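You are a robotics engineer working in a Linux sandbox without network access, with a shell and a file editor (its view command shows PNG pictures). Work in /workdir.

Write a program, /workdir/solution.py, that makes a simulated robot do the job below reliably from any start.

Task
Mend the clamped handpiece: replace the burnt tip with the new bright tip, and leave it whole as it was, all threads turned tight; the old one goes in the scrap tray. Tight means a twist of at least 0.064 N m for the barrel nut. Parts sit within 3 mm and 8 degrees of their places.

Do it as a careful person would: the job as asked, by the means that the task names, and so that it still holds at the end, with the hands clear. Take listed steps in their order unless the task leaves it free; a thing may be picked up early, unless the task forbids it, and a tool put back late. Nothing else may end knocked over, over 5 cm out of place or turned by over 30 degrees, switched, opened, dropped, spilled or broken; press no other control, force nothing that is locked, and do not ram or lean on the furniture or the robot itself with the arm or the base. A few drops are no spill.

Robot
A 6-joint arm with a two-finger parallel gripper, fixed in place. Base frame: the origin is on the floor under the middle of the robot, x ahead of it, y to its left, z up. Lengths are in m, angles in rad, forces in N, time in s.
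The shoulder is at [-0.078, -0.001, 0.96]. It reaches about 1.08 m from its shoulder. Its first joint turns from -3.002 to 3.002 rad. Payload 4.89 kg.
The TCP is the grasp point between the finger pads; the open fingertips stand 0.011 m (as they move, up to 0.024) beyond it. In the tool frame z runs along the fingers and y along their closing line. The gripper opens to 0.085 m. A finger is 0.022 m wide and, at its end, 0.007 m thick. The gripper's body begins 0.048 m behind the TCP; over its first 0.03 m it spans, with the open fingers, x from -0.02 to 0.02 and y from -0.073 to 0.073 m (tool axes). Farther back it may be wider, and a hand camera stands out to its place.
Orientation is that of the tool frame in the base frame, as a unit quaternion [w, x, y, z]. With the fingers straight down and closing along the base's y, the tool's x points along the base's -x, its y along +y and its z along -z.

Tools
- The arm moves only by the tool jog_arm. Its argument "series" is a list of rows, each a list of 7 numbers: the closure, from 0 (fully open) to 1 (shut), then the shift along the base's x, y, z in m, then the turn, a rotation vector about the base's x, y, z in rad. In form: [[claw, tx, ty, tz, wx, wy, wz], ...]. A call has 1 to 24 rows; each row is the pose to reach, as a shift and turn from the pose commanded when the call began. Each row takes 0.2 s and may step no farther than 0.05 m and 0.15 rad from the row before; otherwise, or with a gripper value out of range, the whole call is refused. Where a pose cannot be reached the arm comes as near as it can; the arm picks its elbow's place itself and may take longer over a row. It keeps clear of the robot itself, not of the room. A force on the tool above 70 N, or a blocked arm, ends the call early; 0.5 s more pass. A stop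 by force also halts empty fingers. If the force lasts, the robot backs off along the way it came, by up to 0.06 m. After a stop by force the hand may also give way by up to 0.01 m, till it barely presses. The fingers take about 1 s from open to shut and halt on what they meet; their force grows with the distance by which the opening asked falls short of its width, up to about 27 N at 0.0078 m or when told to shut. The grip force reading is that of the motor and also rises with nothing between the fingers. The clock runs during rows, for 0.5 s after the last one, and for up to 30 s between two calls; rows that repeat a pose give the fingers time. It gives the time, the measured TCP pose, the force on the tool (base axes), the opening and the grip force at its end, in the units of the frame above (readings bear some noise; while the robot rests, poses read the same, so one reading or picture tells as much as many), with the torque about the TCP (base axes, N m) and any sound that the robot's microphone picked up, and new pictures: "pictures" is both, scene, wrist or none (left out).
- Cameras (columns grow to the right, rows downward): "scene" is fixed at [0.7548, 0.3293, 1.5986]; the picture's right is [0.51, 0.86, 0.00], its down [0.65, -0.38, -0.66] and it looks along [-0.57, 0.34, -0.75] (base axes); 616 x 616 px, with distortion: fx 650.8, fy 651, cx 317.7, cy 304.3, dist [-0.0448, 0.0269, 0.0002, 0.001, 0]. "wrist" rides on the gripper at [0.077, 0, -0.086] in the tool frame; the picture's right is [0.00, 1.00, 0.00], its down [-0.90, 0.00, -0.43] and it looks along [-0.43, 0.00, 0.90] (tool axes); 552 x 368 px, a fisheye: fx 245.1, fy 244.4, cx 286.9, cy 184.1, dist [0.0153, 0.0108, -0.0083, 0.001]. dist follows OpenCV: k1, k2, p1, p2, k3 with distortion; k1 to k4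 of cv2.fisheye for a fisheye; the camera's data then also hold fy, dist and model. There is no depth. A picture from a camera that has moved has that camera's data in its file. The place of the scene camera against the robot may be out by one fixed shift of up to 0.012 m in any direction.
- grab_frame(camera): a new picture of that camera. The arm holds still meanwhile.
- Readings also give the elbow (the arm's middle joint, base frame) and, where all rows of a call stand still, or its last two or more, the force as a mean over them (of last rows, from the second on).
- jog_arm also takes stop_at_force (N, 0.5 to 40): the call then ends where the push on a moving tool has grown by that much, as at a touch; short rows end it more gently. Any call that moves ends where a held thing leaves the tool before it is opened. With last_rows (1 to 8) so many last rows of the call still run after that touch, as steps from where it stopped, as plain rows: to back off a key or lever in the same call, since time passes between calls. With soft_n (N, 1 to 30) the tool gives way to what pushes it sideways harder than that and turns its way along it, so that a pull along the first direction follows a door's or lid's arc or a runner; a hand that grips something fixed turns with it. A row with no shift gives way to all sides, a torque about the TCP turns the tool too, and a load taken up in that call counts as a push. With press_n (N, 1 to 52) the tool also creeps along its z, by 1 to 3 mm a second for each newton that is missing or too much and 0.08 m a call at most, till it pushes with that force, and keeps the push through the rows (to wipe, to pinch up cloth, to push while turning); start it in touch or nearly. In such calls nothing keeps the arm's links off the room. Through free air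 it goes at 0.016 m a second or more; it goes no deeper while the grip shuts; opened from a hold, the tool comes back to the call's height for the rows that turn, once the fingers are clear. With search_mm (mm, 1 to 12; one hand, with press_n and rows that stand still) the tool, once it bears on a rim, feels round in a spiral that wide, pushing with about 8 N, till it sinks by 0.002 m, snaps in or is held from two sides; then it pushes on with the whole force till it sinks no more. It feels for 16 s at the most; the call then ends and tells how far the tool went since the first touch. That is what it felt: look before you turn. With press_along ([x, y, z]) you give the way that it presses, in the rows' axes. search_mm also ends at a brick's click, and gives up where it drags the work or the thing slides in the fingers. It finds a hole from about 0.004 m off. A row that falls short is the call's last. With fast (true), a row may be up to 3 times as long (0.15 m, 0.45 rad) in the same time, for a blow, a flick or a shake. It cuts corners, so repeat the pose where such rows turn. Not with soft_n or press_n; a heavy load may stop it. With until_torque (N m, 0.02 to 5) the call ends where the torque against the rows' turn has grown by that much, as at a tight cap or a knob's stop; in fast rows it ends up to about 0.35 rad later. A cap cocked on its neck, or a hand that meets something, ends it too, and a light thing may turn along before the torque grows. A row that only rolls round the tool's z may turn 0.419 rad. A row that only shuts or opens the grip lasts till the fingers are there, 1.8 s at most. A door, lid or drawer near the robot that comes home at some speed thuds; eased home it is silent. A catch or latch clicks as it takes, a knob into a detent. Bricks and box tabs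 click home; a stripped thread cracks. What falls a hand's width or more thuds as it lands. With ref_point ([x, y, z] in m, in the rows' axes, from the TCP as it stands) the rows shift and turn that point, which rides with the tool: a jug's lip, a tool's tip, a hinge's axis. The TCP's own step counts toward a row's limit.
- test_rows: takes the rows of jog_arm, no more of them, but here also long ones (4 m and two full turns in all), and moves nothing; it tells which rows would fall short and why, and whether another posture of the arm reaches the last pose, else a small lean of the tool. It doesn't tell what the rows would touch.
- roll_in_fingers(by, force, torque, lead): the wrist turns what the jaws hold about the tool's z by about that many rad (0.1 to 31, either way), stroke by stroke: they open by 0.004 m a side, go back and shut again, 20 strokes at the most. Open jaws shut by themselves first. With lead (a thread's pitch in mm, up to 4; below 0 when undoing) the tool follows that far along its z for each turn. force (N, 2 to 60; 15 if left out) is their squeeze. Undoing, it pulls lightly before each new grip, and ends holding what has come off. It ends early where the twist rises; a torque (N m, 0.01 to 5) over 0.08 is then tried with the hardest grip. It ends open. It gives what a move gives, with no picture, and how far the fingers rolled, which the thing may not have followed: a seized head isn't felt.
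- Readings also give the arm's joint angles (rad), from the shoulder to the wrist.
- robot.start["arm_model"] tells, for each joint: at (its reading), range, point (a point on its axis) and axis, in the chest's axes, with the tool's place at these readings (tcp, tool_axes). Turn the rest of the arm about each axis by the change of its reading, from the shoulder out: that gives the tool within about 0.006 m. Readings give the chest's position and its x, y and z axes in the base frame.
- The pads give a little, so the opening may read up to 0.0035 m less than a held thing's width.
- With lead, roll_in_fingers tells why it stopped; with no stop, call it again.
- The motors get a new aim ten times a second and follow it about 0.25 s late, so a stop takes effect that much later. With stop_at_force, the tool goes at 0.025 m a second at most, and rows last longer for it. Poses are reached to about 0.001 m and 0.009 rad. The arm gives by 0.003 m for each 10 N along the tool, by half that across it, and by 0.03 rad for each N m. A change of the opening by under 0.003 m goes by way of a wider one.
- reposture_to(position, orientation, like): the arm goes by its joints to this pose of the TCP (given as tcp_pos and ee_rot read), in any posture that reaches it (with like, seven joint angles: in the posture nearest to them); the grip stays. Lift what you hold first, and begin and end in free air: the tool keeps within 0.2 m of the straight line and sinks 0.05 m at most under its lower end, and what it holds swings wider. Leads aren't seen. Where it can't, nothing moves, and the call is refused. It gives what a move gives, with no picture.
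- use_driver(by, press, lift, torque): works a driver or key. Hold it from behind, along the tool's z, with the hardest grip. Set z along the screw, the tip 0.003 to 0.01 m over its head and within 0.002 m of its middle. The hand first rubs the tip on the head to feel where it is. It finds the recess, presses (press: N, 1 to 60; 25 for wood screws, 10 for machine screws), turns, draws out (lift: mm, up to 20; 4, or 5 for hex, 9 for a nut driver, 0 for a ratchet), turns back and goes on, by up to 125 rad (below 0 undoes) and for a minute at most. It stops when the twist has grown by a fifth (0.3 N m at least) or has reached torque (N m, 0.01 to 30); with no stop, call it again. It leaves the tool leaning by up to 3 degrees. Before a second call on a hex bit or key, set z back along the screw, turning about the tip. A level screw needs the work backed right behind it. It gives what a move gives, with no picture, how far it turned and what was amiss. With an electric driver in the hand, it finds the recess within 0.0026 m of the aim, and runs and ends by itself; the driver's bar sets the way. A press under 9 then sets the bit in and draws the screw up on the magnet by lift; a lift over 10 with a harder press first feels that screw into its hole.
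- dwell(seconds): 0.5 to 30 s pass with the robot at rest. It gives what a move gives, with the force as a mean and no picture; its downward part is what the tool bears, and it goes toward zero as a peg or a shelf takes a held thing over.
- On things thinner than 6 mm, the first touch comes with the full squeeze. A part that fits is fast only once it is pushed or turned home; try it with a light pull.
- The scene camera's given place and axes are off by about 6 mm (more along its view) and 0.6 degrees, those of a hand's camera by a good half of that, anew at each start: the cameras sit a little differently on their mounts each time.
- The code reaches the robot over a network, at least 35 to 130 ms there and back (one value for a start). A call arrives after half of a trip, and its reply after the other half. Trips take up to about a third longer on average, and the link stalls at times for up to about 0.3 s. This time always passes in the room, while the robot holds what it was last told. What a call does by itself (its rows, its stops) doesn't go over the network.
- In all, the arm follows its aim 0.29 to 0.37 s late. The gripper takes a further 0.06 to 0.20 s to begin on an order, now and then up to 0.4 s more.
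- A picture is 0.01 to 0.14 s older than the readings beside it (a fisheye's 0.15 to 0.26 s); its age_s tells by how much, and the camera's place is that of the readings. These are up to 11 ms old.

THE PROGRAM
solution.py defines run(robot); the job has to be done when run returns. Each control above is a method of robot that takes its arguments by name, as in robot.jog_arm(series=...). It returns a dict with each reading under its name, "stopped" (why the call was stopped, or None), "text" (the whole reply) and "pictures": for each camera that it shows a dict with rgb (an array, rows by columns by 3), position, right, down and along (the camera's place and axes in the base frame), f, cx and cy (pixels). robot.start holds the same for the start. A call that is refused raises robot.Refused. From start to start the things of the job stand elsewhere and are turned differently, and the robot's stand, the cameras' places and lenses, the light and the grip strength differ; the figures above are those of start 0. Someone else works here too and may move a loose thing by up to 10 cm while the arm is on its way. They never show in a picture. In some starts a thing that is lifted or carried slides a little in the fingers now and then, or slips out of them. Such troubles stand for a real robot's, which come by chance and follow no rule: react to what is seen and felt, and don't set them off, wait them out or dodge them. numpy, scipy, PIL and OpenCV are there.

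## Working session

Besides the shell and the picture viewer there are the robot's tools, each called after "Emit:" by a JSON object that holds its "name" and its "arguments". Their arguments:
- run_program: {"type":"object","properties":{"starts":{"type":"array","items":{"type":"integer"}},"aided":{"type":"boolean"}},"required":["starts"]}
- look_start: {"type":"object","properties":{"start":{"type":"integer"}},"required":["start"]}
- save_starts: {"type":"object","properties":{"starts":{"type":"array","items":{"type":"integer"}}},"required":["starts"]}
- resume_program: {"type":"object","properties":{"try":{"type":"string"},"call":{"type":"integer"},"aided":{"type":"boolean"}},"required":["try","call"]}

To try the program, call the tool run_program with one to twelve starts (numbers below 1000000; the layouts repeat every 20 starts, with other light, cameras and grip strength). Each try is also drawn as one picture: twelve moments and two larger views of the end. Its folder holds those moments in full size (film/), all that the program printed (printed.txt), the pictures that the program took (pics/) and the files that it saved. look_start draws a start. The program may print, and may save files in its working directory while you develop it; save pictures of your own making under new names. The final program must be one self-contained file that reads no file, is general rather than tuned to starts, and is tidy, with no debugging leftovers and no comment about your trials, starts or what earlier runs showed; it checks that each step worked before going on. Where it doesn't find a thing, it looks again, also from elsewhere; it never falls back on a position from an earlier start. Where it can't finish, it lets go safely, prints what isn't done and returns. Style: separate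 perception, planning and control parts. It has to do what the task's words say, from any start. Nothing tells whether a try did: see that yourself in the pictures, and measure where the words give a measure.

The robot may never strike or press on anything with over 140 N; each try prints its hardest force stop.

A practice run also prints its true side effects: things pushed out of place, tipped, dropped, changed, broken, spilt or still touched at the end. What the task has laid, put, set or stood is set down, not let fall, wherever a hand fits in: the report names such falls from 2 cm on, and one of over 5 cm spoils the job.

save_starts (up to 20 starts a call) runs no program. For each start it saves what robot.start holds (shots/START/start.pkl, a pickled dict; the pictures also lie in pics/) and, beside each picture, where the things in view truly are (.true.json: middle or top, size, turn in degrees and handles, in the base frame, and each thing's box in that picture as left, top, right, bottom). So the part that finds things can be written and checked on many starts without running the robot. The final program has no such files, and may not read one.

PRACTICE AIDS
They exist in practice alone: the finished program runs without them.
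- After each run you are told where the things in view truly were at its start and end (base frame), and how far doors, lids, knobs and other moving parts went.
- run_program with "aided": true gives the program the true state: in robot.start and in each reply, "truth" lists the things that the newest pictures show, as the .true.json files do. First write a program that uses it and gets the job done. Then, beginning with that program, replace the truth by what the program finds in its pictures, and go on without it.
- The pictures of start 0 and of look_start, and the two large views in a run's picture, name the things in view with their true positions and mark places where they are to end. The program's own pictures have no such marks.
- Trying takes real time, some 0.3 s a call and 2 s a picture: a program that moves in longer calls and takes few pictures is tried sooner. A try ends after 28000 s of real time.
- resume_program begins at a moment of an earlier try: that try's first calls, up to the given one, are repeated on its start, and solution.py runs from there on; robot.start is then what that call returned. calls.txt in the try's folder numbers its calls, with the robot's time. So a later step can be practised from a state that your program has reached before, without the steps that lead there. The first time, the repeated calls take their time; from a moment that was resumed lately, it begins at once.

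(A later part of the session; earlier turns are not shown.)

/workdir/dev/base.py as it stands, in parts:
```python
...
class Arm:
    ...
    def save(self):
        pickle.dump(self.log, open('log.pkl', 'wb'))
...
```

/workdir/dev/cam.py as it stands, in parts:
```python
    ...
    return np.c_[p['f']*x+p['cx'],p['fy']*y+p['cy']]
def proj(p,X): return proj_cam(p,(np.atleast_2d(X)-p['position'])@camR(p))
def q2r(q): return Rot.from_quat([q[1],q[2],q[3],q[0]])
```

```bash
mkdir -p /workdir/src; cd /workdir; cat > src/0_head.py <<'E'
"""Change the tip of a clamped soldering handpiece.

The barrel nut is unscrewed and stood on the bench, the burnt tip is laid in the scrap tray,
the bright tip is pushed on the heater, and the nut is screwed back and tightened.

Parts of this file: the dimensions of the things, perception (pictures to places), planning
(places to poses), control (poses to motions), and the job that ties them together.
Lengths are in m, angles in rad, forces in N. Places are in the robot's base frame.
"""
from dataclasses import dataclass

import cv2
import numpy as np
from scipy import ndimage
from scipy.optimize import least_squares, minimize
from scipy.spatial.transform import Rotation

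# ------------------------------------------------------------------------------------------
# Dimensions. Heights are counted from the bench top, whose own height is measured.
# ------------------------------------------------------------------------------------------
USUAL_BENCH_HEIGHT = 0.75       # only aims the first look
SCREW_SPACING = 0.052           # the clamp's four screws form a square about the handpiece
SCREW_HEIGHT = 0.009
CLAMP_RADIUS = 0.048
CLAMP_HEIGHT = 0.075
HANDLE_RADIUS = 0.013
HEATER_TOP = 0.175
HANDPIECE_TOP = 0.192

NUT_SEAT = 0.126                # the nut's foot when it is screwed home
NUT_LENGTH = 0.0535
NUT_COLLAR = 0.013              # length of the knurled collar
NUT_RADIUS = 0.009
SLEEVE_RADIUS = 0.0046
THREAD_PITCH_MM = 0.75
THREAD_LENGTH = 0.0045

TIP_SEAT = 0.150                # a tip's foot when it is pushed home
TIP_LENGTH = 0.042
TIP_RADIUS = 0.0032

RACK_SIZE = (0.076, 0.026)
RACK_HEIGHT = 0.009
PEG_OFFSET = 0.022              # from the rack's middle to either peg
PEG_TOP = 0.020

TRAY_SIZE = (0.080, 0.056)
TRAY_HEIGHT = 0.016
TRAY_FLOOR = 0.004

UP = np.array([0.0, 0.0, 1.0])


class Unfinished(Exception):
    """The job cannot be carried on."""


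def heading(angle):
    """The level unit vector at this angle from the x axis."""
    return np.array([np.cos(angle), np.sin(angle), 0.0])


def bearing(vector):
    """The angle of a vector's level part from the x axis."""
    return float(np.arctan2(vector[1], vector[0]))


def wrapped(angle, period=2 * np.pi):
    """The angle's equivalent that is nearest to zero."""
    return (angle + period / 2) % period - period / 2


def at_height(point, z):
    return np.array([point[0], point[1], z])


def level_distance(a, b):
    return float(np.hypot(a[0] - b[0], a[1] - b[1]))


E
cat > src/1_perception.py <<'E'
# ------------------------------------------------------------------------------------------
# Perception
# ------------------------------------------------------------------------------------------
@dataclass
class Placed:
    """Where a thing is: a point of it, and the heading of its long side."""
    point: np.ndarray
    yaw: float = 0.0


class View:
    """A picture, with its camera's pose and lens.

    mount corrects the camera's pose: a shift and a rotation vector, in the camera's axes.
    blind_row is the first row of the picture in which the robot's own fingers may show.
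    """

    def __init__(self, picture, mount=np.zeros(6), blind_row=np.inf):
        self.picture = picture
        self.blind_row = blind_row
        self.rgb = np.asarray(picture['rgb'], np.float32)
        given = np.column_stack([picture['right'], picture['down'], picture['along']])
        given = Rotation.from_matrix(given)
        self.position = np.asarray(picture['position'], float) + given.apply(mount[:3])
        self.axes = (given * Rotation.from_rotvec(mount[3:])).as_matrix()

    def remounted(self, mount):
        return View(self.picture, mount, self.blind_row)

    def project(self, points, mount=None):
        """Pixel (column, row) of each point; NaN for points that the lens does not take in."""
        local = (np.asarray(points, float) - self.position) @ self.axes
        if mount is not None:
            local = (local - mount[:3]) @ Rotation.from_rotvec(mount[3:]).as_matrix()
        x, y, z = np.moveaxis(local, -1, 0)
        lens = self.picture
        k = lens['dist']
        off_axis = np.arctan2(np.hypot(x, y), z)
        if lens['model'] == 'fisheye':
            t = off_axis ** 2
            gain = off_axis * (1 + t * (k[0] + t * (k[1] + t * (k[2] + t * k[3]))))
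            gain = np.where(off_axis < 1.05, gain / np.maximum(np.hypot(x, y), 1e-9), np.nan)
            u, v = x * gain, y * gain
        else:
            depth = np.where(off_axis < 0.8, z, np.nan)
            a, b = x / depth, y / depth
            t = a * a + b * b
            gain = 1 + t * (k[0] + t * (k[1] + t * k[4]))
            u = a * gain + 2 * k[2] * a * b + k[3] * (t + 2 * a * a)
            v = b * gain + 2 * k[3] * a * b + k[2] * (t + 2 * b * b)
        return np.stack([lens['f'] * u + lens['cx'], lens['fy'] * v + lens['cy']], -1)

    def colours(self, points):
        """The colour seen at each point of a 2-D array of points, and whether it is in view."""
        pixels = np.nan_to_num(self.project(points), nan=-10.0).astype(np.float32)
        columns, rows = pixels[..., 0], pixels[..., 1]
        height, width = self.rgb.shape[:2]
        seen = (columns > 1) & (columns < width - 2) & (rows > 1)
        seen &= rows < min(height - 2, self.blind_row)
        rgb = cv2.remap(self.rgb, columns, rows, cv2.INTER_LINEAR, borderMode=cv2.BORDER_REPLICATE)
        return rgb, seen

    def on_level(self, point, z):
        """Where the line of sight through a point meets the level z."""
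        ray = point - self.position
        return self.position + ray * (z - self.position[2]) / ray[2]


class Plan:
    """A view redrawn as a map of the level through its centre."""

    def __init__(self, view, centre, radius, cell):
        self.cell = cell
        steps = np.arange(-round(radius / cell), round(radius / cell) + 1) * cell
        x, y = np.meshgrid(centre[0] + steps, centre[1] + steps)
        self.points = np.stack([x, y, np.full_like(x, centre[2])], -1)
        self.rgb, self.seen = view.colours(self.points)
        self.range = np.hypot(x - centre[0], y - centre[1])

    def filled(self, image):
        """The image, with its median in the places that are out of view."""
        usual = np.median(image[self.seen]) if self.seen.any() else 0.0
        return np.where(self.seen, image, usual).astype(np.float32)

    def best(self, score):
        """The highest score, and the point that has it."""
        index = np.unravel_index(np.argmax(score), score.shape)
        return float(score[index]), self.points[index]


def lightness(rgb):
    return np.log(rgb.mean(-1) + 10)


def greenness(rgb):
    red, green, blue = np.moveaxis(rgb, -1, 0)
    return np.minimum(green - red, 3 * (green - blue) + 8) / (green + 15)


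def redness(rgb):
    red, green, blue = np.moveaxis(rgb, -1, 0)
    return np.clip((red - np.maximum(green, blue)) / (red + 15), 0, 0.5)


def kernel_axes(radius, cell, yaw=0.0):
    """Coordinates along and across a heading, over a square filter kernel."""
    steps = np.arange(-round(radius / cell), round(radius / cell) + 1) * cell
    x, y = np.meshgrid(steps, steps)
    return x * np.cos(yaw) + y * np.sin(yaw), y * np.cos(yaw) - x * np.sin(yaw)


def mean_over(image, mask):
    return cv2.filter2D(image, -1, (mask / mask.sum()).astype(np.float32))


def clamp_candidates(view, centre, radius):
    """Places of the dark green patches that are about the clamp's size, likeliest first."""
    plan = Plan(view, centre, radius, 0.003)
    smooth = cv2.GaussianBlur(plan.rgb, (0, 0), 0.8)
    green = plan.seen & (greenness(smooth) > 0.15) & (smooth[..., 1] < 130)
    distance = np.hypot(*kernel_axes(0.09, plan.cell))
    green = green.astype(np.float32)
    score = mean_over(green, distance < 0.04) - 2 * mean_over(green, (distance > 0.06) & (distance < 0.09))
    found = []
    while len(found) < 4:
        value, point = plan.best(score)
        if value < 0.1:
            break
        found.append(point)
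        score[np.linalg.norm(plan.points - point, axis=-1) < 0.1] = 0
    return found


def screw_points(clamp, spacing=SCREW_SPACING):
    corners = clamp.yaw + np.pi / 4 + np.arange(4) * np.pi / 2
    return np.array([clamp.point + heading(a) * spacing / np.sqrt(2) for a in corners])


def find_screws(view, near, radius, size_doubt):
    """The clamp's square of bright screws on green, placed at the depth that its size tells."""
    plan = Plan(view, near, radius + 0.06, 0.001)
    light = plan.filled(lightness(plan.rgb))
    spots = cv2.GaussianBlur(light, (0, 0), 1.3) - cv2.GaussianBlur(light, (0, 0), 4.0)
    distance = np.hypot(*kernel_axes(0.007, plan.cell))
    green = (greenness(plan.rgb) > 0.1).astype(np.float32)
    spots *= np.clip(2 * mean_over(green, (distance > 0.004) & (distance < 0.007)), 0, 1)
    middle = (slice(60, -60), slice(60, -60))
    best = (0.0, None, None)
    for spacing in SCREW_SPACING * (1 + np.arange(-size_doubt, size_doubt + 0.001, 0.025)):
        for yaw in np.radians(np.arange(0, 90, 2)):
            offsets = np.rint(screw_points(Placed(np.zeros(3), yaw), spacing) / plan.cell).astype(int)
            corners = np.sort([np.roll(spots, (-dy, -dx), (0, 1))[middle] for dx, dy, _ in offsets], axis=0)
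            score = corners[1] + 0.5 * corners[0] + 0.25 * (corners[2] + corners[3])
            index = np.unravel_index(np.argmax(score), score.shape)
            if score[index] > best[0] and corners[1][index] > 0.06:
                best = (score[index], Placed(plan.points[middle][index], yaw), spacing)
    _, square, spacing = best
    if square is None:
        return None
    marks = {n: spot_pixel(view, point) for n, point in enumerate(screw_points(square, spacing))}
    marks = {n: pixel for n, pixel in marks.items() if pixel is not None}
    if len(marks) < 3:
        return None

    def misses(x):
        pixels = view.project(screw_points(Placed(x[:3], x[3])))
        return np.concatenate([pixels[n] - pixel for n, pixel in marks.items()])

    fit = least_squares(misses, [*square.point, square.yaw], x_scale=[0.001, 0.001, 0.005, 0.02])
    return Placed(fit.x[:3], fit.x[3]) if np.abs(fit.fun).max() < 1.0 else None


def spot_pixel(view, point):
    """The exact pixel of a small bright spot at about this point, or None."""
    plan = Plan(view, point, 0.009, 0.0003)
    grey = plan.rgb.mean(-1)
    if not plan.seen.all():
        return None
    _, middle = plan.best(np.where(plan.range < 0.004, cv2.GaussianBlur(grey, (0, 0), 4), 0))
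    for _ in range(4):
        distance = np.linalg.norm(plan.points - middle, axis=-1)
        around = np.percentile(grey[(distance > 0.0042) & (distance < 0.0055)], 70)
        peak = grey[distance < 0.002].max()
        if peak < 1.35 * around:
            return None
        weight = np.clip((grey - around) / (peak - around) - 0.2, 0, 0.4) * (distance < 0.0042)
        middle = np.tensordot(weight, plan.points, 2) / weight.sum()
    return view.project(middle)


def calibrate(views, clamp):
    """Fit the hand camera's mount and the clamp's place to the screws seen in several views.

    The views carry no correction. Returns the mount, the clamp and the number of views that agree.
    """
    sightings = []
    for view in views:
        seen = find_screws(view, clamp.point, 0.02, 0.05)
        if seen is None:
            continue
        seen.yaw = clamp.yaw + wrapped(seen.yaw - clamp.yaw, np.pi / 2)
        marks = {n: spot_pixel(view, point) for n, point in enumerate(screw_points(seen))}
        sightings.append((view, {n: pixel for n, pixel in marks.items() if pixel is not None}))
    doubt = np.array([0.004] * 3 + [0.007] * 3)

    def view_misses(x):
        screws = screw_points(Placed(x[6:9], x[9]))
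        return [(view.project(screws[list(marks)], x[:6]) - list(marks.values())).ravel()
                for view, marks in sightings]

    fit = least_squares(lambda x: np.concatenate([*view_misses(x), 0.2 * x[:6] / doubt]),
                        [0] * 6 + [*clamp.point, clamp.yaw], loss='soft_l1', f_scale=0.3, x_scale=0.001)
    agreeing = sum(np.sqrt(np.mean(miss ** 2)) < 0.6 for miss in view_misses(fit.x))
    return fit.x[:6], Placed(fit.x[6:9], fit.x[9]), agreeing


def find_oblong(view, near, radius, size, feature, contrast):
    """A level oblong of this size that stands out by the feature on all of its sides, or None."""
    plan = Plan(view, near, radius + size[0] / 2 + 0.012, 0.002)
    image = plan.filled(feature(plan.rgb))
    best = (contrast, None)
    for yaw in np.radians(np.arange(0, 180, 6)):
        along, across = kernel_axes(np.hypot(*size) / 2 + 0.01, plan.cell, yaw)
        beyond_end, beyond_side = np.abs(along) - size[0] / 2, np.abs(across) - size[1] / 2
        inside = np.maximum(beyond_end, beyond_side) < -0.001
        rim = (np.maximum(beyond_end, beyond_side) > 0.001) & (np.maximum(beyond_end, beyond_side) < 0.007)
        ends = [inside & (along > size[0] / 4), inside & (along < -size[0] / 4), inside]
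        sides = [rim & (beyond_side < 0) & (along > 0), rim & (beyond_side < 0) & (along < 0),
                 rim & (beyond_end < 0) & (across > 0), rim & (beyond_end < 0) & (across < 0)]
        inner = np.min([mean_over(image, part) for part in ends], axis=0)
        outer = np.sort([mean_over(image, part) for part in sides], axis=0)
        score = np.where(plan.range <= radius, inner - 0.7 * outer[3] - 0.3 * outer[2], 0)
        value, point = plan.best(score)
        if value > best[0]:
            best = (value, Placed(point, yaw))
    return best[1] and fit_outline(view, best[1], size, feature)


def fit_outline(view, guess, size, feature):
    """Shift and turn an oblong till its edges lie on the picture's; None if it is not all in view."""
    share = np.linspace(-0.4, 0.4, 24)
    edge = np.concatenate([np.column_stack([np.full(24, s / 2), share]) for s in (1, -1)]
                          + [np.column_stack([share, np.full(24, s / 2)]) for s in (1, -1)]) * size
    outward = np.repeat([[1, 0], [-1, 0], [0, 1], [0, -1]], 24, axis=0)
    depths = np.linspace(-0.003, 0.003, 12)
    local = edge + depths[:, None, None] * outward
    weights = -np.sin(depths / 0.0035 * np.pi)

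    def probe(x):
        axes = np.array([heading(guess.yaw + x[2] * 0.03), heading(guess.yaw + x[2] * 0.03 + np.pi / 2)])
        return view.colours(guess.point + [x[0] * 0.001, x[1] * 0.001, 0] + local @ axes)

    fit = minimize(lambda x: -(weights @ feature(probe(x)[0])).mean(), np.zeros(3), method='Nelder-Mead',
                   options={'initial_simplex': np.vstack([np.zeros(3), np.eye(3)]), 'xatol': 0.02})
    if probe(fit.x)[1].mean() < 0.85:
        return None
    return Placed(guess.point + [fit.x[0] * 0.001, fit.x[1] * 0.001, 0], guess.yaw + fit.x[2] * 0.03)


def find_tray(view, bench, near, radius):
    return find_oblong(view, at_height(near, bench + TRAY_HEIGHT), radius, TRAY_SIZE, redness, 0.15)


def find_rack(view, bench, near, radius):
    return find_oblong(view, at_height(near, bench + RACK_HEIGHT), radius, RACK_SIZE, lightness, 0.3)


def peg_shades(view, rack):
    """For each peg: its foot, and how wide the dark shape on it shows against the bright plate."""
    shades = []
    for end in (1, -1):
        foot = rack.point + end * PEG_OFFSET * heading(rack.yaw)
        across = heading(bearing(foot - view.position) + np.pi / 2)
        offsets = np.linspace(-0.008, 0.008, 33)
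        points = foot + np.linspace(0.002, 0.009, 6)[:, None, None] * UP + offsets[:, None] * across
        profile = view.colours(points)[0].mean((0, 2))
        plate = np.median(profile[np.abs(offsets) > 0.0055])
        shades.append((foot, float(np.clip(1 - profile / plate, 0, 0.3).mean() / 0.3 * 0.016)))
    return shades


def tip_on_rack(view, rack):
    """The foot of the tip that stands on one of the rack's pegs, or None."""
    (foot, wide), (_, narrow) = sorted(peg_shades(view, rack), key=lambda shade: -shade[1])
    return foot if wide > 0.004 and wide > 1.4 * narrow else None


E
cat > build.sh <<'E'
#!/bin/bash
cd /workdir; cat src/[0-9]_*.py > ${1:-solution.py}
E
chmod +x build.sh; ./build.sh dev/sol.py
cat > dev/t_scene.py <<'E'
import pickle,json,sys,time,numpy as np
sys.path.insert(0,'dev')
from sol import *
np.set_printoptions(precision=3,suppress=True)
for s in range(60):
    st=pickle.load(open(f'shots/{s}/start.pkl','rb'))
    tr=json.load(open(f'shots/{s}/pics/000_scene.true.json'))
    if isinstance(tr,dict): tr=tr.get('things',tr)
    n=np.array([t for t in tr if t['name']=='barrel nut'][0]['centre'])
    t=time.time()
    c=clamp_candidates(View(st['pictures']['scene']),np.array([0,0,0.77]),1.1)
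    print(s,[round(level_distance(x,n),3) for x in c],round(time.time()-t,2),end=' | ')
E
python3 dev/t_scene.py
cat > dev/t_cal.py <<'E'
import pickle,json,sys,time,numpy as np
sys.path.insert(0,'dev')
from sol import *
np.set_printoptions(precision=4,suppress=True,linewidth=200)
for s in [20,21,23,24,25,26,27,28,29,30]:
    st,data=pickle.load(open(f'runs/016_start{s}/data.pkl','rb'))
    T={t['name']:t for t in st['truth']}
    n=np.array(T['barrel nut']['centre'])
    V={d[0]:View(d[1],blind_row=215) for d in data}
    t=time.time()
    c=clamp_candidates(V['over'],at_height(n,0.76),0.3)
    cl=find_screws(V['over'],c[0],0.035,0.15)
    t1=time.time()-t
    m,cl2,k=calibrate([V[x] for x in ('over','c0','c1','c2','t1','t2')],cl)
    print(s,cl.point-at_height(n,0),'|',cl2.point-at_height(n,0),round(np.degrees(cl2.yaw),1),k,m,round(t1,1),round(time.time()-t,1))
    bench=cl2.point[2]-SCREW_HEIGHT
    for tag in V:
        v=V[tag].remounted(m)
        r=find_rack(v,bench,n,0.3); tr=find_tray(v,bench,n,0.3)
        tip=r and tip_on_rack(v,r)
        if '-v' in sys.argv: print('   ',tag,None if tip is None else (tip-T['bright tip']['centre'])[:2]*1000, r and [round(x[1]*1000,1) for x in peg_shades(v,r)], tr and (tr.point-T['scrap']['top'])[:2]*1000, tr and round(np.degrees(wrapped(tr.yaw-np.radians(T['scrap']['yaw']),np.pi))))
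E
python3 dev/t_cal.py
```

```text
0 [0.015] 0.73 | 1 [0.019, 0.584] 0.44 | 2 [0.01, 0.807] 0.33 | 3 [0.009, 0.718] 0.33 | 4 [0.011] 0.39 | 5 [0.013, 0.596] 0.33 | 6 [0.015, 0.869] 0.35 | 7 [0.011] 0.32 | 8 [0.005, 0.662] 0.4 | 9 [0.016, 0.811] 0.34 | 10 [0.011, 0.717] 0.35 | 11 [0.008] 0.38 | 12 [0.011] 0.34 | 13 [0.006] 0.37 | 14 [0.012] 0.31 | 15 [0.017] 0.36 | 16 [0.007] 0.32 | 17 [0.009] 0.34 | 18 [1.332, 0.008, 1.187] 0.36 | 19 [0.009] 0.39 | 20 [0.001, 1.095] 0.42 | 21 [0.014] 0.31 | 22 [0.003] 0.31 | 23 [0.01] 0.31 | 24 [0.013] 0.31 | 25 [0.013] 0.38 | 26 [0.012, 0.983, 0.703] 0.5 | 27 [0.006, 0.777] 0.51 | 28 [0.012, 0.652] 0.37 | 29 [0.004] 0.41 | 30 [0.005] 0.42 | 31 [0.005, 1.296] 0.46 | 32 [0.003] 0.51 | 33 [0.022] 0.44 | 34 [0.021] 0.38 | 35 [0.01] 0.31 | 36 [0.012, 1.317] 0.45 | 37 [0.01] 0.39 | 38 [0.007, 1.508] 0.35 | 39 [0.018, 0.755] 0.34 | 40 [0.023, 0.745] 0.35 | 41 [0.001] 0.34 | 42 [0.018] 0.33 | 43 [0.016, 0.816, 1.048] 0.38 | 44 [0.016] 0.31 | 45 [0.014, 0.874] 0.33 | 46 [0.021] 0.31 | 47 [0.015] 0.34 | 48 [0.007] 0.31 | 49 [0.012] 0.33 | 50 [0.015, 1.849] 0.39 | 51 [0.011] 0.32 | 52 [0.023] 0.33 | 53 [0.01] 0.31 | 54 [0.005] 0.31 | 55 [0.008] 0.32 | 56 [0.017] 0.31 | 57 [0.016, 0.755] 0.36 | 58 [0.018, 0.694] 0.37 | 59 [0.009] 0.3 | 20 [0.0013 0.0008 0.7566] | [ 0.0003 -0.0003  0.7576] 45.0 6 [ 0.0018 -0.0046  0.0019 -0.0054 -0.0026 -0.0016] 0.4 1.0
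21 [ 0.0006 -0.0021  0.7559] | [ 0.0003 -0.0007  0.7575] 0.0 6 [ 0.     -0.0034 -0.0001 -0.0083  0.0043 -0.0055] 0.8 2.1
23 [-0.0002 -0.0031  0.7539] | [ 0.0006 -0.0004  0.7567] 45.0 6 [-0.0024 -0.004  -0.0001 -0.008   0.0091  0.0087] 0.3 0.9Traceback (most recent call last):
  File "/workdir/dev/t_cal.py", line 14, in <module>
    m,cl2,k=calibrate([V[x] for x in ('over','c0','c1','c2','t1','t2')],cl)
            ~~~~~~~~~^^^^^^^^^^^^^^^^^^^^^^^^^^^^^^^^^^^^^^^^^^^^^^^^^^^^^^
  File "/workdir/dev/sol.py", line 278, in calibrate
    seen = find_screws(view, clamp.point, 0.02, 0.05)
                             ^^^^^^^^^^^
AttributeError: 'NoneType' object has no attribute 'point'
```

```bash
cd /workdir; sed -i 's/^SCREW_SPACING = 0.052 /SCREW_SPACING = 0.050 /' src/0_head.py; ./build.sh dev/sol.py; cat > /tmp/a.py <<'E'
import pickle,json,sys,time,numpy as np
sys.path.insert(0,'dev')
from sol import *
rows=[]
for s in [20,21,23,24,25,26,27,28,29,30]:
    st,data=pickle.load(open(f'runs/016_start{s}/data.pkl','rb'))
    T={t['name']:t for t in st['truth']}
    n=np.array(T['barrel nut']['centre'])
    V={d[0]:View(d[1],blind_row=215) for d in data}
    tiles=[]
    for tag,v in V.items():
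        p=Plan(v,at_height(n,0.77),0.05,0.0005); im=np.clip(p.rgb*1.5,0,255).astype(np.uint8)
        cl=find_screws(v,at_height(n,0.76),0.03,0.15)
        if cl:
            for q in screw_points(cl):
                q=v.on_level(q,0.77); c=(q[:2]-p.points[0,0,:2])/0.0005
                cv2.circle(im,(int(c[0]),int(c[1])),10,(255,0,0) if spot_pixel(v,q) is not None else (0,0,255),1)
        cv2.putText(im,f'{s}{tag} {cl and round(cl.point[2],4)}',(3,12),0,0.4,(255,255,0))
        tiles.append(im)
    rows.append(np.hstack(tiles))
cv2.imwrite('/tmp/m.png',np.vstack(rows)[...,::-1])
E
python3 /tmp/a.py
```

```text
(no output)
```

View /tmp/m.png

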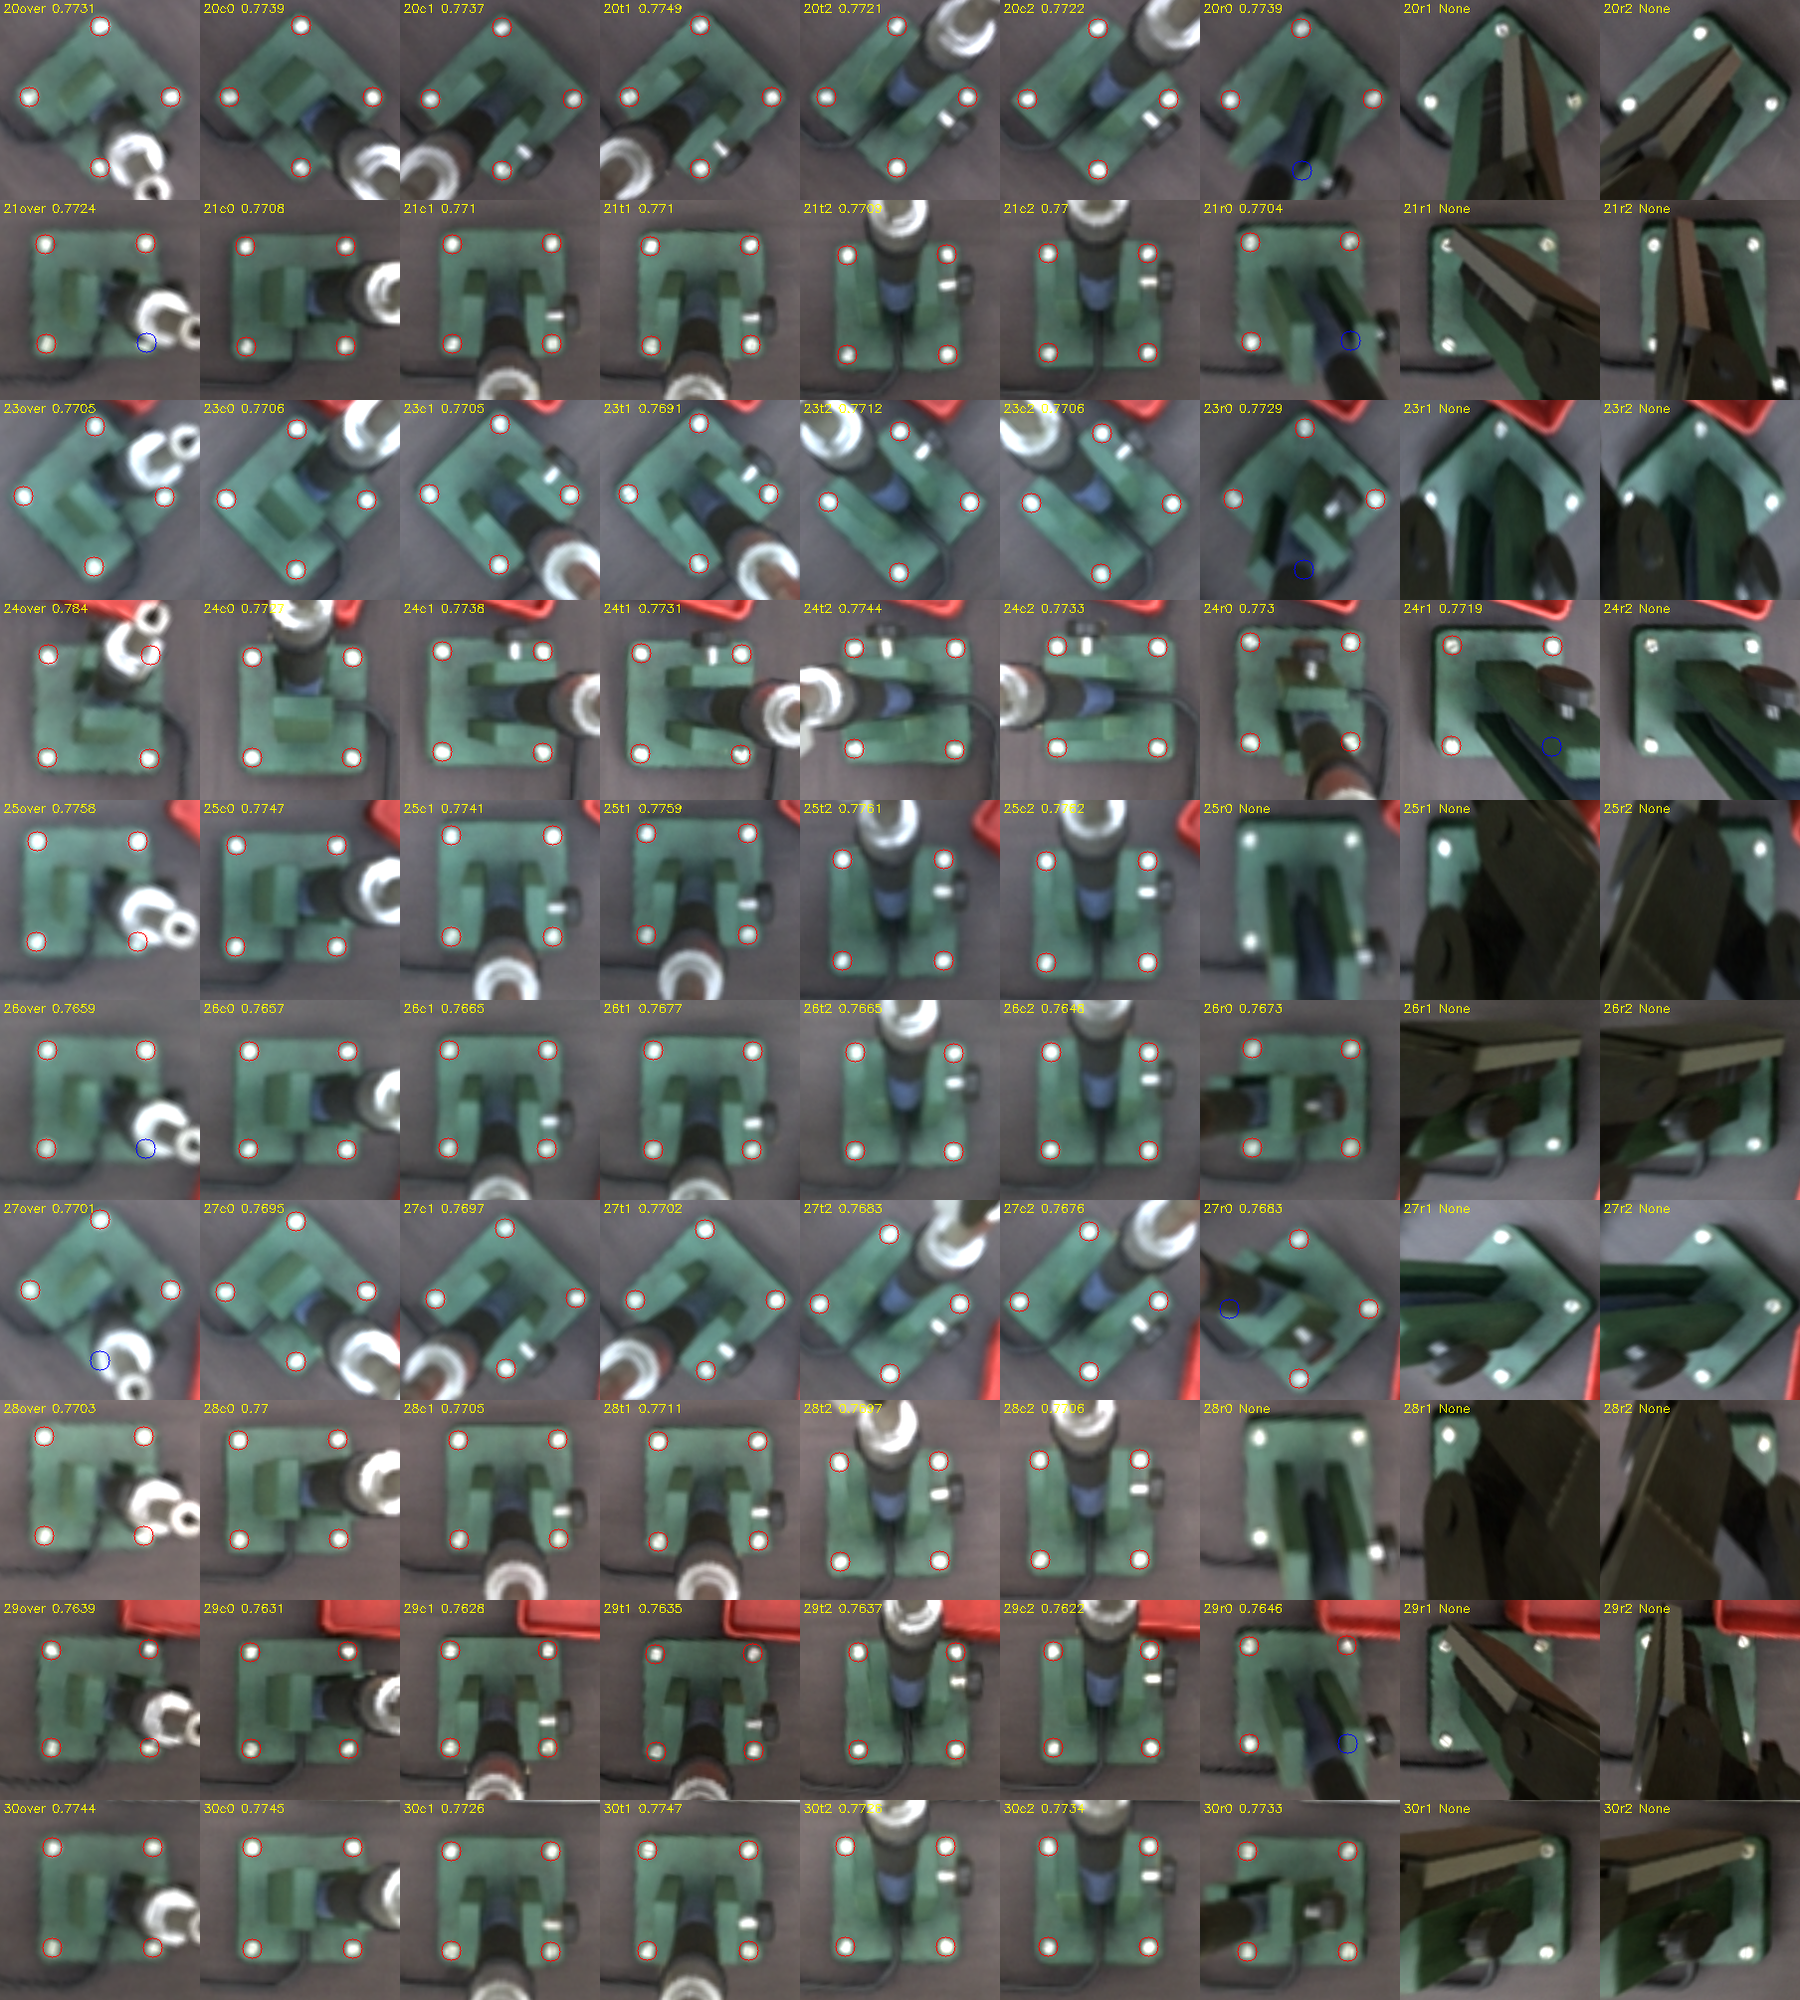

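```bash
cd /workdir; python3 - <<'E'
import re
p='src/1_perception.py'; s=open(p).read()
old=s[s.index("        around = np.percentile(grey["):s.index("        weight = np.clip((grey")]
new='''        around, brightest = np.percentile(grey[(distance > 0.0042) & (distance < 0.0055)], [70, 95])
        peak = grey[distance < 0.002].max()
        if peak < 1.35 * around or peak < 1.2 * brightest:
            return None
'''
s=s.replace(old,new); open(p,'w').write(s)
E
./build.sh dev/sol.py; python3 dev/t_cal.py -v
```

```text
Still running in the background as job /tmp/bash_jobs.1000/dd5b9fea86e9 (pid 2870).
```

```bash
cat /tmp/bash_jobs.1000/dd5b9fea86e9/stdout | head -60; top -bn1 | head -12
```

```text
top - 19:49:29 up  1:44,  0 users,  load average: 1.00, 1.00, 0.75
Tasks: 74 total, 2 running, 72 sleep, 0 d-sleep, 0 stopped, 0 zombie
%Cpu(s): 50.0 us,  2.4 sy,  0.0 ni, 47.6 id,  0.0 wa,  0.0 hi,  0.0 si,  0.0 st 
MiB Mem :   3987.2 total,   3672.8 free,    370.2 used,    135.1 buff/cache     
MiB Swap:      0.0 total,      0.0 free,      0.0 used.   3617.1 avail Mem 

  PID USER      PR  NI    VIRT    RES    SHR S  %CPU  %MEM     TIME+ COMMAND
 2875 agent     20   0  632084 164912  56932 R  98.3   4.0   9:39.52 python3.13
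 2895 agent     20   0    8484   5612   3356 R   4.9   0.1   0:00.01 top
    1 root      10 -10   62372  11236   9040 S   0.0   0.3   0:10.66 process_a+
    2 root      20   0       0      0      0 S   0.0   0.0   0:00.00 kthreadd
    3 root      20   0       0      0      0 S   0.0   0.0   0:00.00 pool_work+
```

```bash
kill -- -$(cat /tmp/bash_jobs.1000/dd5b9fea86e9/pid); cd /workdir; python3 - <<'E'
p='src/1_perception.py'; s=open(p).read()
old=s[s.index("def find_oblong("):s.index("def fit_outline(")]
new='''def find_oblong(view, near, radius, size, feature, contrast):
    """A level oblong of this size that stands out by the feature on all of its sides, or None."""
    plan = Plan(view, near, radius + size[0] / 2 + 0.012, 0.002)
    image = plan.filled(feature(plan.rgb))
    middle = image.shape[0] // 2
    length, width = size
    best = (contrast, None)
    for degrees in range(0, 180, 5):
        turned = cv2.warpAffine(image, cv2.getRotationMatrix2D((middle, middle), degrees, 1), image.shape)

        def patch(along, across, extent):
            cells = [2 * int(e / plan.cell / 2) + 1 for e in extent]
            return np.roll(cv2.blur(turned, cells), (-round(across / plan.cell), -round(along / plan.cell)), (0, 1))

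        inner = np.min([patch(k * length / 3, 0, (length / 3 - 0.004, width - 0.005)) for k in (-1, 0, 1)], axis=0)
        outer = np.sort([patch(k * (length / 2 + 0.004), 0, (0.006, width)) for k in (-1, 1)]
                        + [patch(0, k * (width / 2 + 0.005), (length, 0.006)) for k in (-1, 1)], axis=0)
        value, point = plan.best(np.where(plan.range <= radius, inner - 0.7 * outer[3] - 0.3 * outer[2], 0))
        if value > best[0]:
            yaw = np.radians(degrees)
            best = (value, Placed(near + Rotation.from_rotvec(yaw * UP).apply(point - near), yaw))
    return best[1] and fit_outline(view, best[1], size, feature)


'''
s=s.replace(old,new)
s=s.replace('''def kernel_axes(radius, cell, yaw=0.0):
    """Coordinates along and across a heading, over a square filter kernel."""
    steps = np.arange(-round(radius / cell), round(radius / cell) + 1) * cell
    x, y = np.meshgrid(steps, steps)
    return x * np.cos(yaw) + y * np.sin(yaw), y * np.cos(yaw) - x * np.sin(yaw)


def mean_over(image, mask):
    return cv2.filter2D(image, -1, (mask / mask.sum()).astype(np.float32))
''','''def ring_mean(image, cell, inner, outer):
    """For each cell of a map, the mean over the ring between two radii about it."""
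    steps = np.arange(-np.ceil(outer / cell), np.ceil(outer / cell) + 1) * cell
    distance = np.hypot(*np.meshgrid(steps, steps))
    ring = ((distance >= inner) & (distance < outer)).astype(np.float32)
    return cv2.filter2D(image.astype(np.float32), -1, ring / ring.sum())
''')
s=s.replace('''    distance = np.hypot(*kernel_axes(0.09, plan.cell))
    green = green.astype(np.float32)
    score = mean_over(green, distance < 0.04) - 2 * mean_over(green, (distance > 0.06) & (distance < 0.09))
''','''    score = ring_mean(green, plan.cell, 0, 0.04) - 2 * ring_mean(green, plan.cell, 0.06, 0.09)
''')
s=s.replace('''    distance = np.hypot(*kernel_axes(0.007, plan.cell))
    green = (greenness(plan.rgb) > 0.1).astype(np.float32)
    spots *= np.clip(2 * mean_over(green, (distance > 0.004) & (distance < 0.007)), 0, 1)
''','''    spots *= np.clip(2 * ring_mean(greenness(plan.rgb) > 0.1, plan.cell, 0.004, 0.007), 0, 1)
''')
open(p,'w').write(s)
E
./build.sh dev/sol.py; time timeout 400 python3 -u dev/t_cal.py -v
```

```text
20 [-0.0001 -0.0019  0.7731] | [ 0.0003 -0.0003  0.7706] 45.0 6 [ 0.0017 -0.0007  0.0032 -0.002  -0.0023 -0.0017] 0.6 1.7
    over [0.1816 0.8969] [7.3, 3.4] [-5.1469 -0.8382] 90
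    c0 [0.1277 0.9478] [7.7, 4.3] [1.8022 3.0303] 89
    c1 [0.0943 0.5952] [7.7, 4.1] [ 1.4944 -0.0637] 90
    t1 [0.0813 0.787 ] [8.1, 4.8] None None
    t2 None None None None
    c2 [-0.0804  1.073 ] [7.8, 5.1] None None
    r0 [0.3303 0.1571] [7.5, 4.0] [ 3.1506 -2.4178] -90
    r1 [0.1727 0.4962] [7.9, 4.3] None None
    r2 [0.3227 0.4427] [7.0, 4.5] [-2.2313 -0.0582] 89
21 [-0.0022 -0.0031  0.7724] | [ 0.0003 -0.0006  0.7704] 0.0 6 [-0.0003  0.0004  0.0013 -0.0052  0.0051 -0.0053] 0.6 1.6
    over [0.1971 0.2556] [7.3, 2.4] [-3.7817  2.7999] -89
    c0 [0.3053 0.5836] [7.6, 3.9] [-4.8553  4.569 ] -89
    c1 [0.2375 0.554 ] [7.1, 4.6] [-1.9209  2.1517] -90
    t1 [0.0813 0.3248] [7.9, 4.9] None None
    t2 None None None None
    c2 [0.0684 0.8485] [7.9, 5.3] None None
    r0 [-0.0583 -0.2939] [8.3, 3.7] [-4.0036 -0.492 ] -89
    r1 [-0.5473 -0.5104] [7.9, 4.2] None None
    r2 [ 0.3713 -0.6387] [6.9, 4.3] [-1.005 -1.242] -89
23 [-0.0027 -0.0014  0.7705] | [ 0.0006 -0.0004  0.7698] 45.0 6 [-0.0023  0.0002  0.0013 -0.0039  0.0092  0.0085] 0.6 1.9
    over [1.2385 0.4531] [3.7, 7.5] [-2.0182  3.3734] 90
    c0 None [5.0, 6.9] [-3.2128  4.1896] -90
    c1 [1.1658 0.4841] [2.5, 6.5] [-0.7139  1.2959] -90
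    t1 None None [-0.6992  1.2609] -90
    t2 None None None None
    c2 None None [1.4569 5.0022] 89
    r0 [ 1.4142 -0.0522] [5.1, 7.3] [ 0.6455 -1.5687] -89
    r1 None None None None
    r2 None None None None
24 [-0.0012  0.0048  0.7746] | [0.0002 0.0001 0.771 ] 0.1 6 [-0.0008  0.0016  0.004  -0.0043 -0.0014  0.0007] 0.6 1.7
    over [ 0.9601 -0.6522] [3.6, 6.8] [-1.9847  3.1091] 89
    c0 [ 1.2053 -0.1633] [4.4, 7.5] [-33.6086   0.904 ] -6
    c1 [ 0.9625 -0.4474] [3.3, 7.1] [-1.729  3.007] -90
    t1 None None [-1.3477  2.6763] 90
    t2 None None [2.8002 2.9622] 90
    c2 None None [3.4052 2.8154] 90
    r0 [ 0.5955 -0.5405] [4.3, 7.2] [-0.8011  1.0993] -90
    r1 [292.7505  70.6743] [0.5, 4.3] [0.2274 1.3793] -90
    r2 None None [0.394  1.2304] -90
25 [-0.0071 -0.0044  0.7758] | [-0.0001 -0.0003  0.7706] 0.1 6 [ 0.0023  0.0034  0.0076 -0.0042 -0.0031 -0.0013] 0.4 1.0
    over [0.6503 1.295 ] [7.0, 3.0] [-4.1142  1.1218] -90
    c0 [0.5023 1.7648] [7.7, 5.1] [-5.1798  1.8276] 89
    c1 None None [-2.1067 -1.2234] 90
    t1 None None [-2.0713 -1.0906] 89
    t2 None None None None
    c2 None None [-3.4528  3.9139] -90
    r0 [0.399  0.1149] [8.2, 4.1] None None
    r1 [ 0.1528 -0.2411] [8.0, 3.9] None None
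    r2 [ 0.579  -0.0935] [7.6, 4.3] None None
26 [-0.0009  0.0003  0.7659] | [-0.0003  0.0002  0.7719] 0.1 6 [-0.     -0.0004 -0.0056 -0.0075 -0.0018  0.0039] 0.4 1.0
    over [-1.2524  0.8849] [7.5, 3.3] [-5.2456 -2.5041] -90
    c0 [-1.0815  1.1252] [7.7, 4.2] [5.1705 2.0709] -53
    c1 [-1.1054  0.9498] [7.3, 2.2] [ 2.4654 -1.4765] 90
    t1 [-0.8849  0.8507] [7.3, 2.4] [-3.8985 -3.4463] -90
    t2 None None [-3.7569  1.2842] 90
    c2 [-1.089   1.3378] [8.3, 5.0] [-3.6174  1.0688] -89
    r0 [-0.7139  0.183 ] [7.7, 4.7] [ 1.3593 -2.1335] 90
    r1 None None [ 1.8189 -4.539 ] 90
    r2 None None [0.4035 0.403 ] 89
27 [ 0.0004 -0.0047  0.7701] | [-0.0009  0.0002  0.7714] 45.0 6 [ 0.0015  0.0017 -0.001  -0.007   0.003  -0.001 ] 0.6 1.8
    over [-1.2657  0.3981] [7.0, 3.9] [ 3.3226 -2.1496] 90
    c0 [-1.872   0.5274] [7.5, 4.9] [ 2.3472 -1.8059] 89
    c1 [-1.6645  0.5412] [7.3, 4.4] [ 1.0382 -2.4065] 90
    t1 None None [ 0.6232 -2.3902] 90
    t2 None None [-5.1975 -0.3289] -90
    c2 None None [2.017  0.6502] 89
    r0 [-0.8341  0.6628] [7.3, 4.5] [ 0.7892 -0.142 ] 90
    r1 None None [ 5.3633 -1.4539] 89
    r2 None None [ 6.2148 -2.2094] 89
28 [-0.0026 -0.0067  0.7693] | [-0.0002 -0.0001  0.7708] 0.0 6 [ 0.0033  0.0054  0.0017  0.0016  0.0056 -0.0046] 0.4 1.2
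    over [-0.1403  1.22  ] [3.7, 6.9] [ 1.3457 -2.1206] -89
    c0 [0.0762 1.6297] [5.2, 7.6] [-6.4942  4.1706] 90
    c1 [-0.0762  1.3368] [5.0, 7.8] [ 0.7095 -0.8613] -89
    t1 None None None None
    t2 None None None None
    c2 None None [-6.4344  1.4519] -89
    r0 [-0.5426 -0.1483] [5.1, 8.0] [-0.6045  2.9093] 90
    r1 [-0.5536 -0.5618] [5.0, 7.9] None None
    r2 [-43.557    7.7496] [12.0, 7.2] [0.3255 1.1307] -90
29 [ 0.0015 -0.0001  0.7639] | [ 0.0003 -0.0003  0.7702] 0.0 6 [-0.0033  0.0004 -0.0075 -0.0038  0.0082 -0.0015] 0.6 1.8
    over [0.551  0.8496] [7.5, 4.0] [3.3226 1.7473] -90
    c0 [0.0778 1.0371] [7.4, 4.5] [-4.0783  1.5482] -90
    c1 [0.459  0.8446] [7.1, 5.0] [ 0.0645 -0.0214] 90
    t1 [0.2144 0.7299] [8.2, 4.9] [-0.8973 -0.4061] 90
    t2 None None None None
    c2 [0.3039 1.1194] [8.1, 4.6] [2.019  4.8076] 90
    r0 [0.294  0.2255] [7.8, 4.6] [ 2.7473 -2.4121] 90
    r1 [-0.5392  0.0589] [7.8, 5.0] None None
    r2 [ 0.1823 -0.0199] [7.2, 4.6] [-2.0737  0.5026] -90
30 [ 0.0009 -0.0011  0.7744] | [ 0.0002 -0.0003  0.7702] 0.1 6 [-0.0004 -0.0009  0.0032  0.0025  0.0032 -0.    ] 0.6 1.8
    over [0.6925 0.241 ] [7.9, 3.5] [-2.7434  4.7599] 90
    c0 [0.4988 0.7343] [7.6, 4.3] [-2.567  -2.9286] -89
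    c1 [0.2653 0.2146] [7.6, 3.1] [-0.4627  3.2761] 90
    t1 [0.5636 0.3693] [7.3, 3.0] None None
    t2 None None None None
    c2 None [0.4, 1.8] None None
    r0 [1.0727 0.4743] [8.2, 5.1] [2.7334 4.5555] 90
    r1 None None None None
    r2 None [0.3, 2.0] None None
real	2m21.159s
user	2m24.054s
sys	0m5.352s
```

```bash
cd /workdir; sed -i 's/^SCREW_HEIGHT = 0.009/SCREW_HEIGHT = 0.0107/' src/0_head.py; ./build.sh dev/sol.py; cat > dev/load.py <<'E'
import pickle,sys,numpy as np,os
sys.path.insert(0,'dev')
from sol import *
np.set_printoptions(precision=4,suppress=True,linewidth=200)
def survey(s):
    st,data=pickle.load(open(f'runs/016_start{s}/data.pkl','rb'))
    T={t['name']:t for t in st['truth']}
    n=np.array(T['barrel nut']['centre'])
    V={d[0]:View(d[1],blind_row=205) for d in data}
    f=f'/tmp/cal{s}.npy'
    if not os.path.exists(f):
        cl=find_screws(V['c0'],at_height(n,0.77),0.035,0.15)
        m,cl2,k=calibrate([V[x] for x in ('over','c0','c1','c2','t1','t2')],cl)
        np.save(f,np.r_[m,cl2.point,cl2.yaw])
    x=np.load(f)
    return T,{k:v.remounted(x[:6]) for k,v in V.items()},Placed(x[6:9],x[9])
STARTS=[20,21,23,24,25,26,27,28,29,30]
E
cat > /tmp/a.py <<'E'
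import sys; sys.path.insert(0,'dev')
from load import *
tiles=[]
for s in STARTS:
    T,V,cl=survey(s)
    t=T['scrap']; a=np.radians(t['yaw'])+np.pi/2
    for tag in ('over','c1','r2'):
        u=np.arange(-0.06,0.06,0.0004); v=np.arange(-0.05,0.05,0.0004); U,W=np.meshgrid(u,v)
        P=at_height(t['top'],0.777)+U[...,None]*heading(a)+W[...,None]*heading(a+np.pi/2)
        im=V[tag].colours(P)[0].astype(np.uint8).copy()
        cv2.rectangle(im,(50,55),(250,195),(0,255,255),1)
        tiles.append(im)
cv2.imwrite('/tmp/m.png',np.vstack([np.hstack(tiles[i*6:i*6+6]) for i in range(5)])[...,::-1])
E
python3 /tmp/a.py
```

```text
(no output)
```

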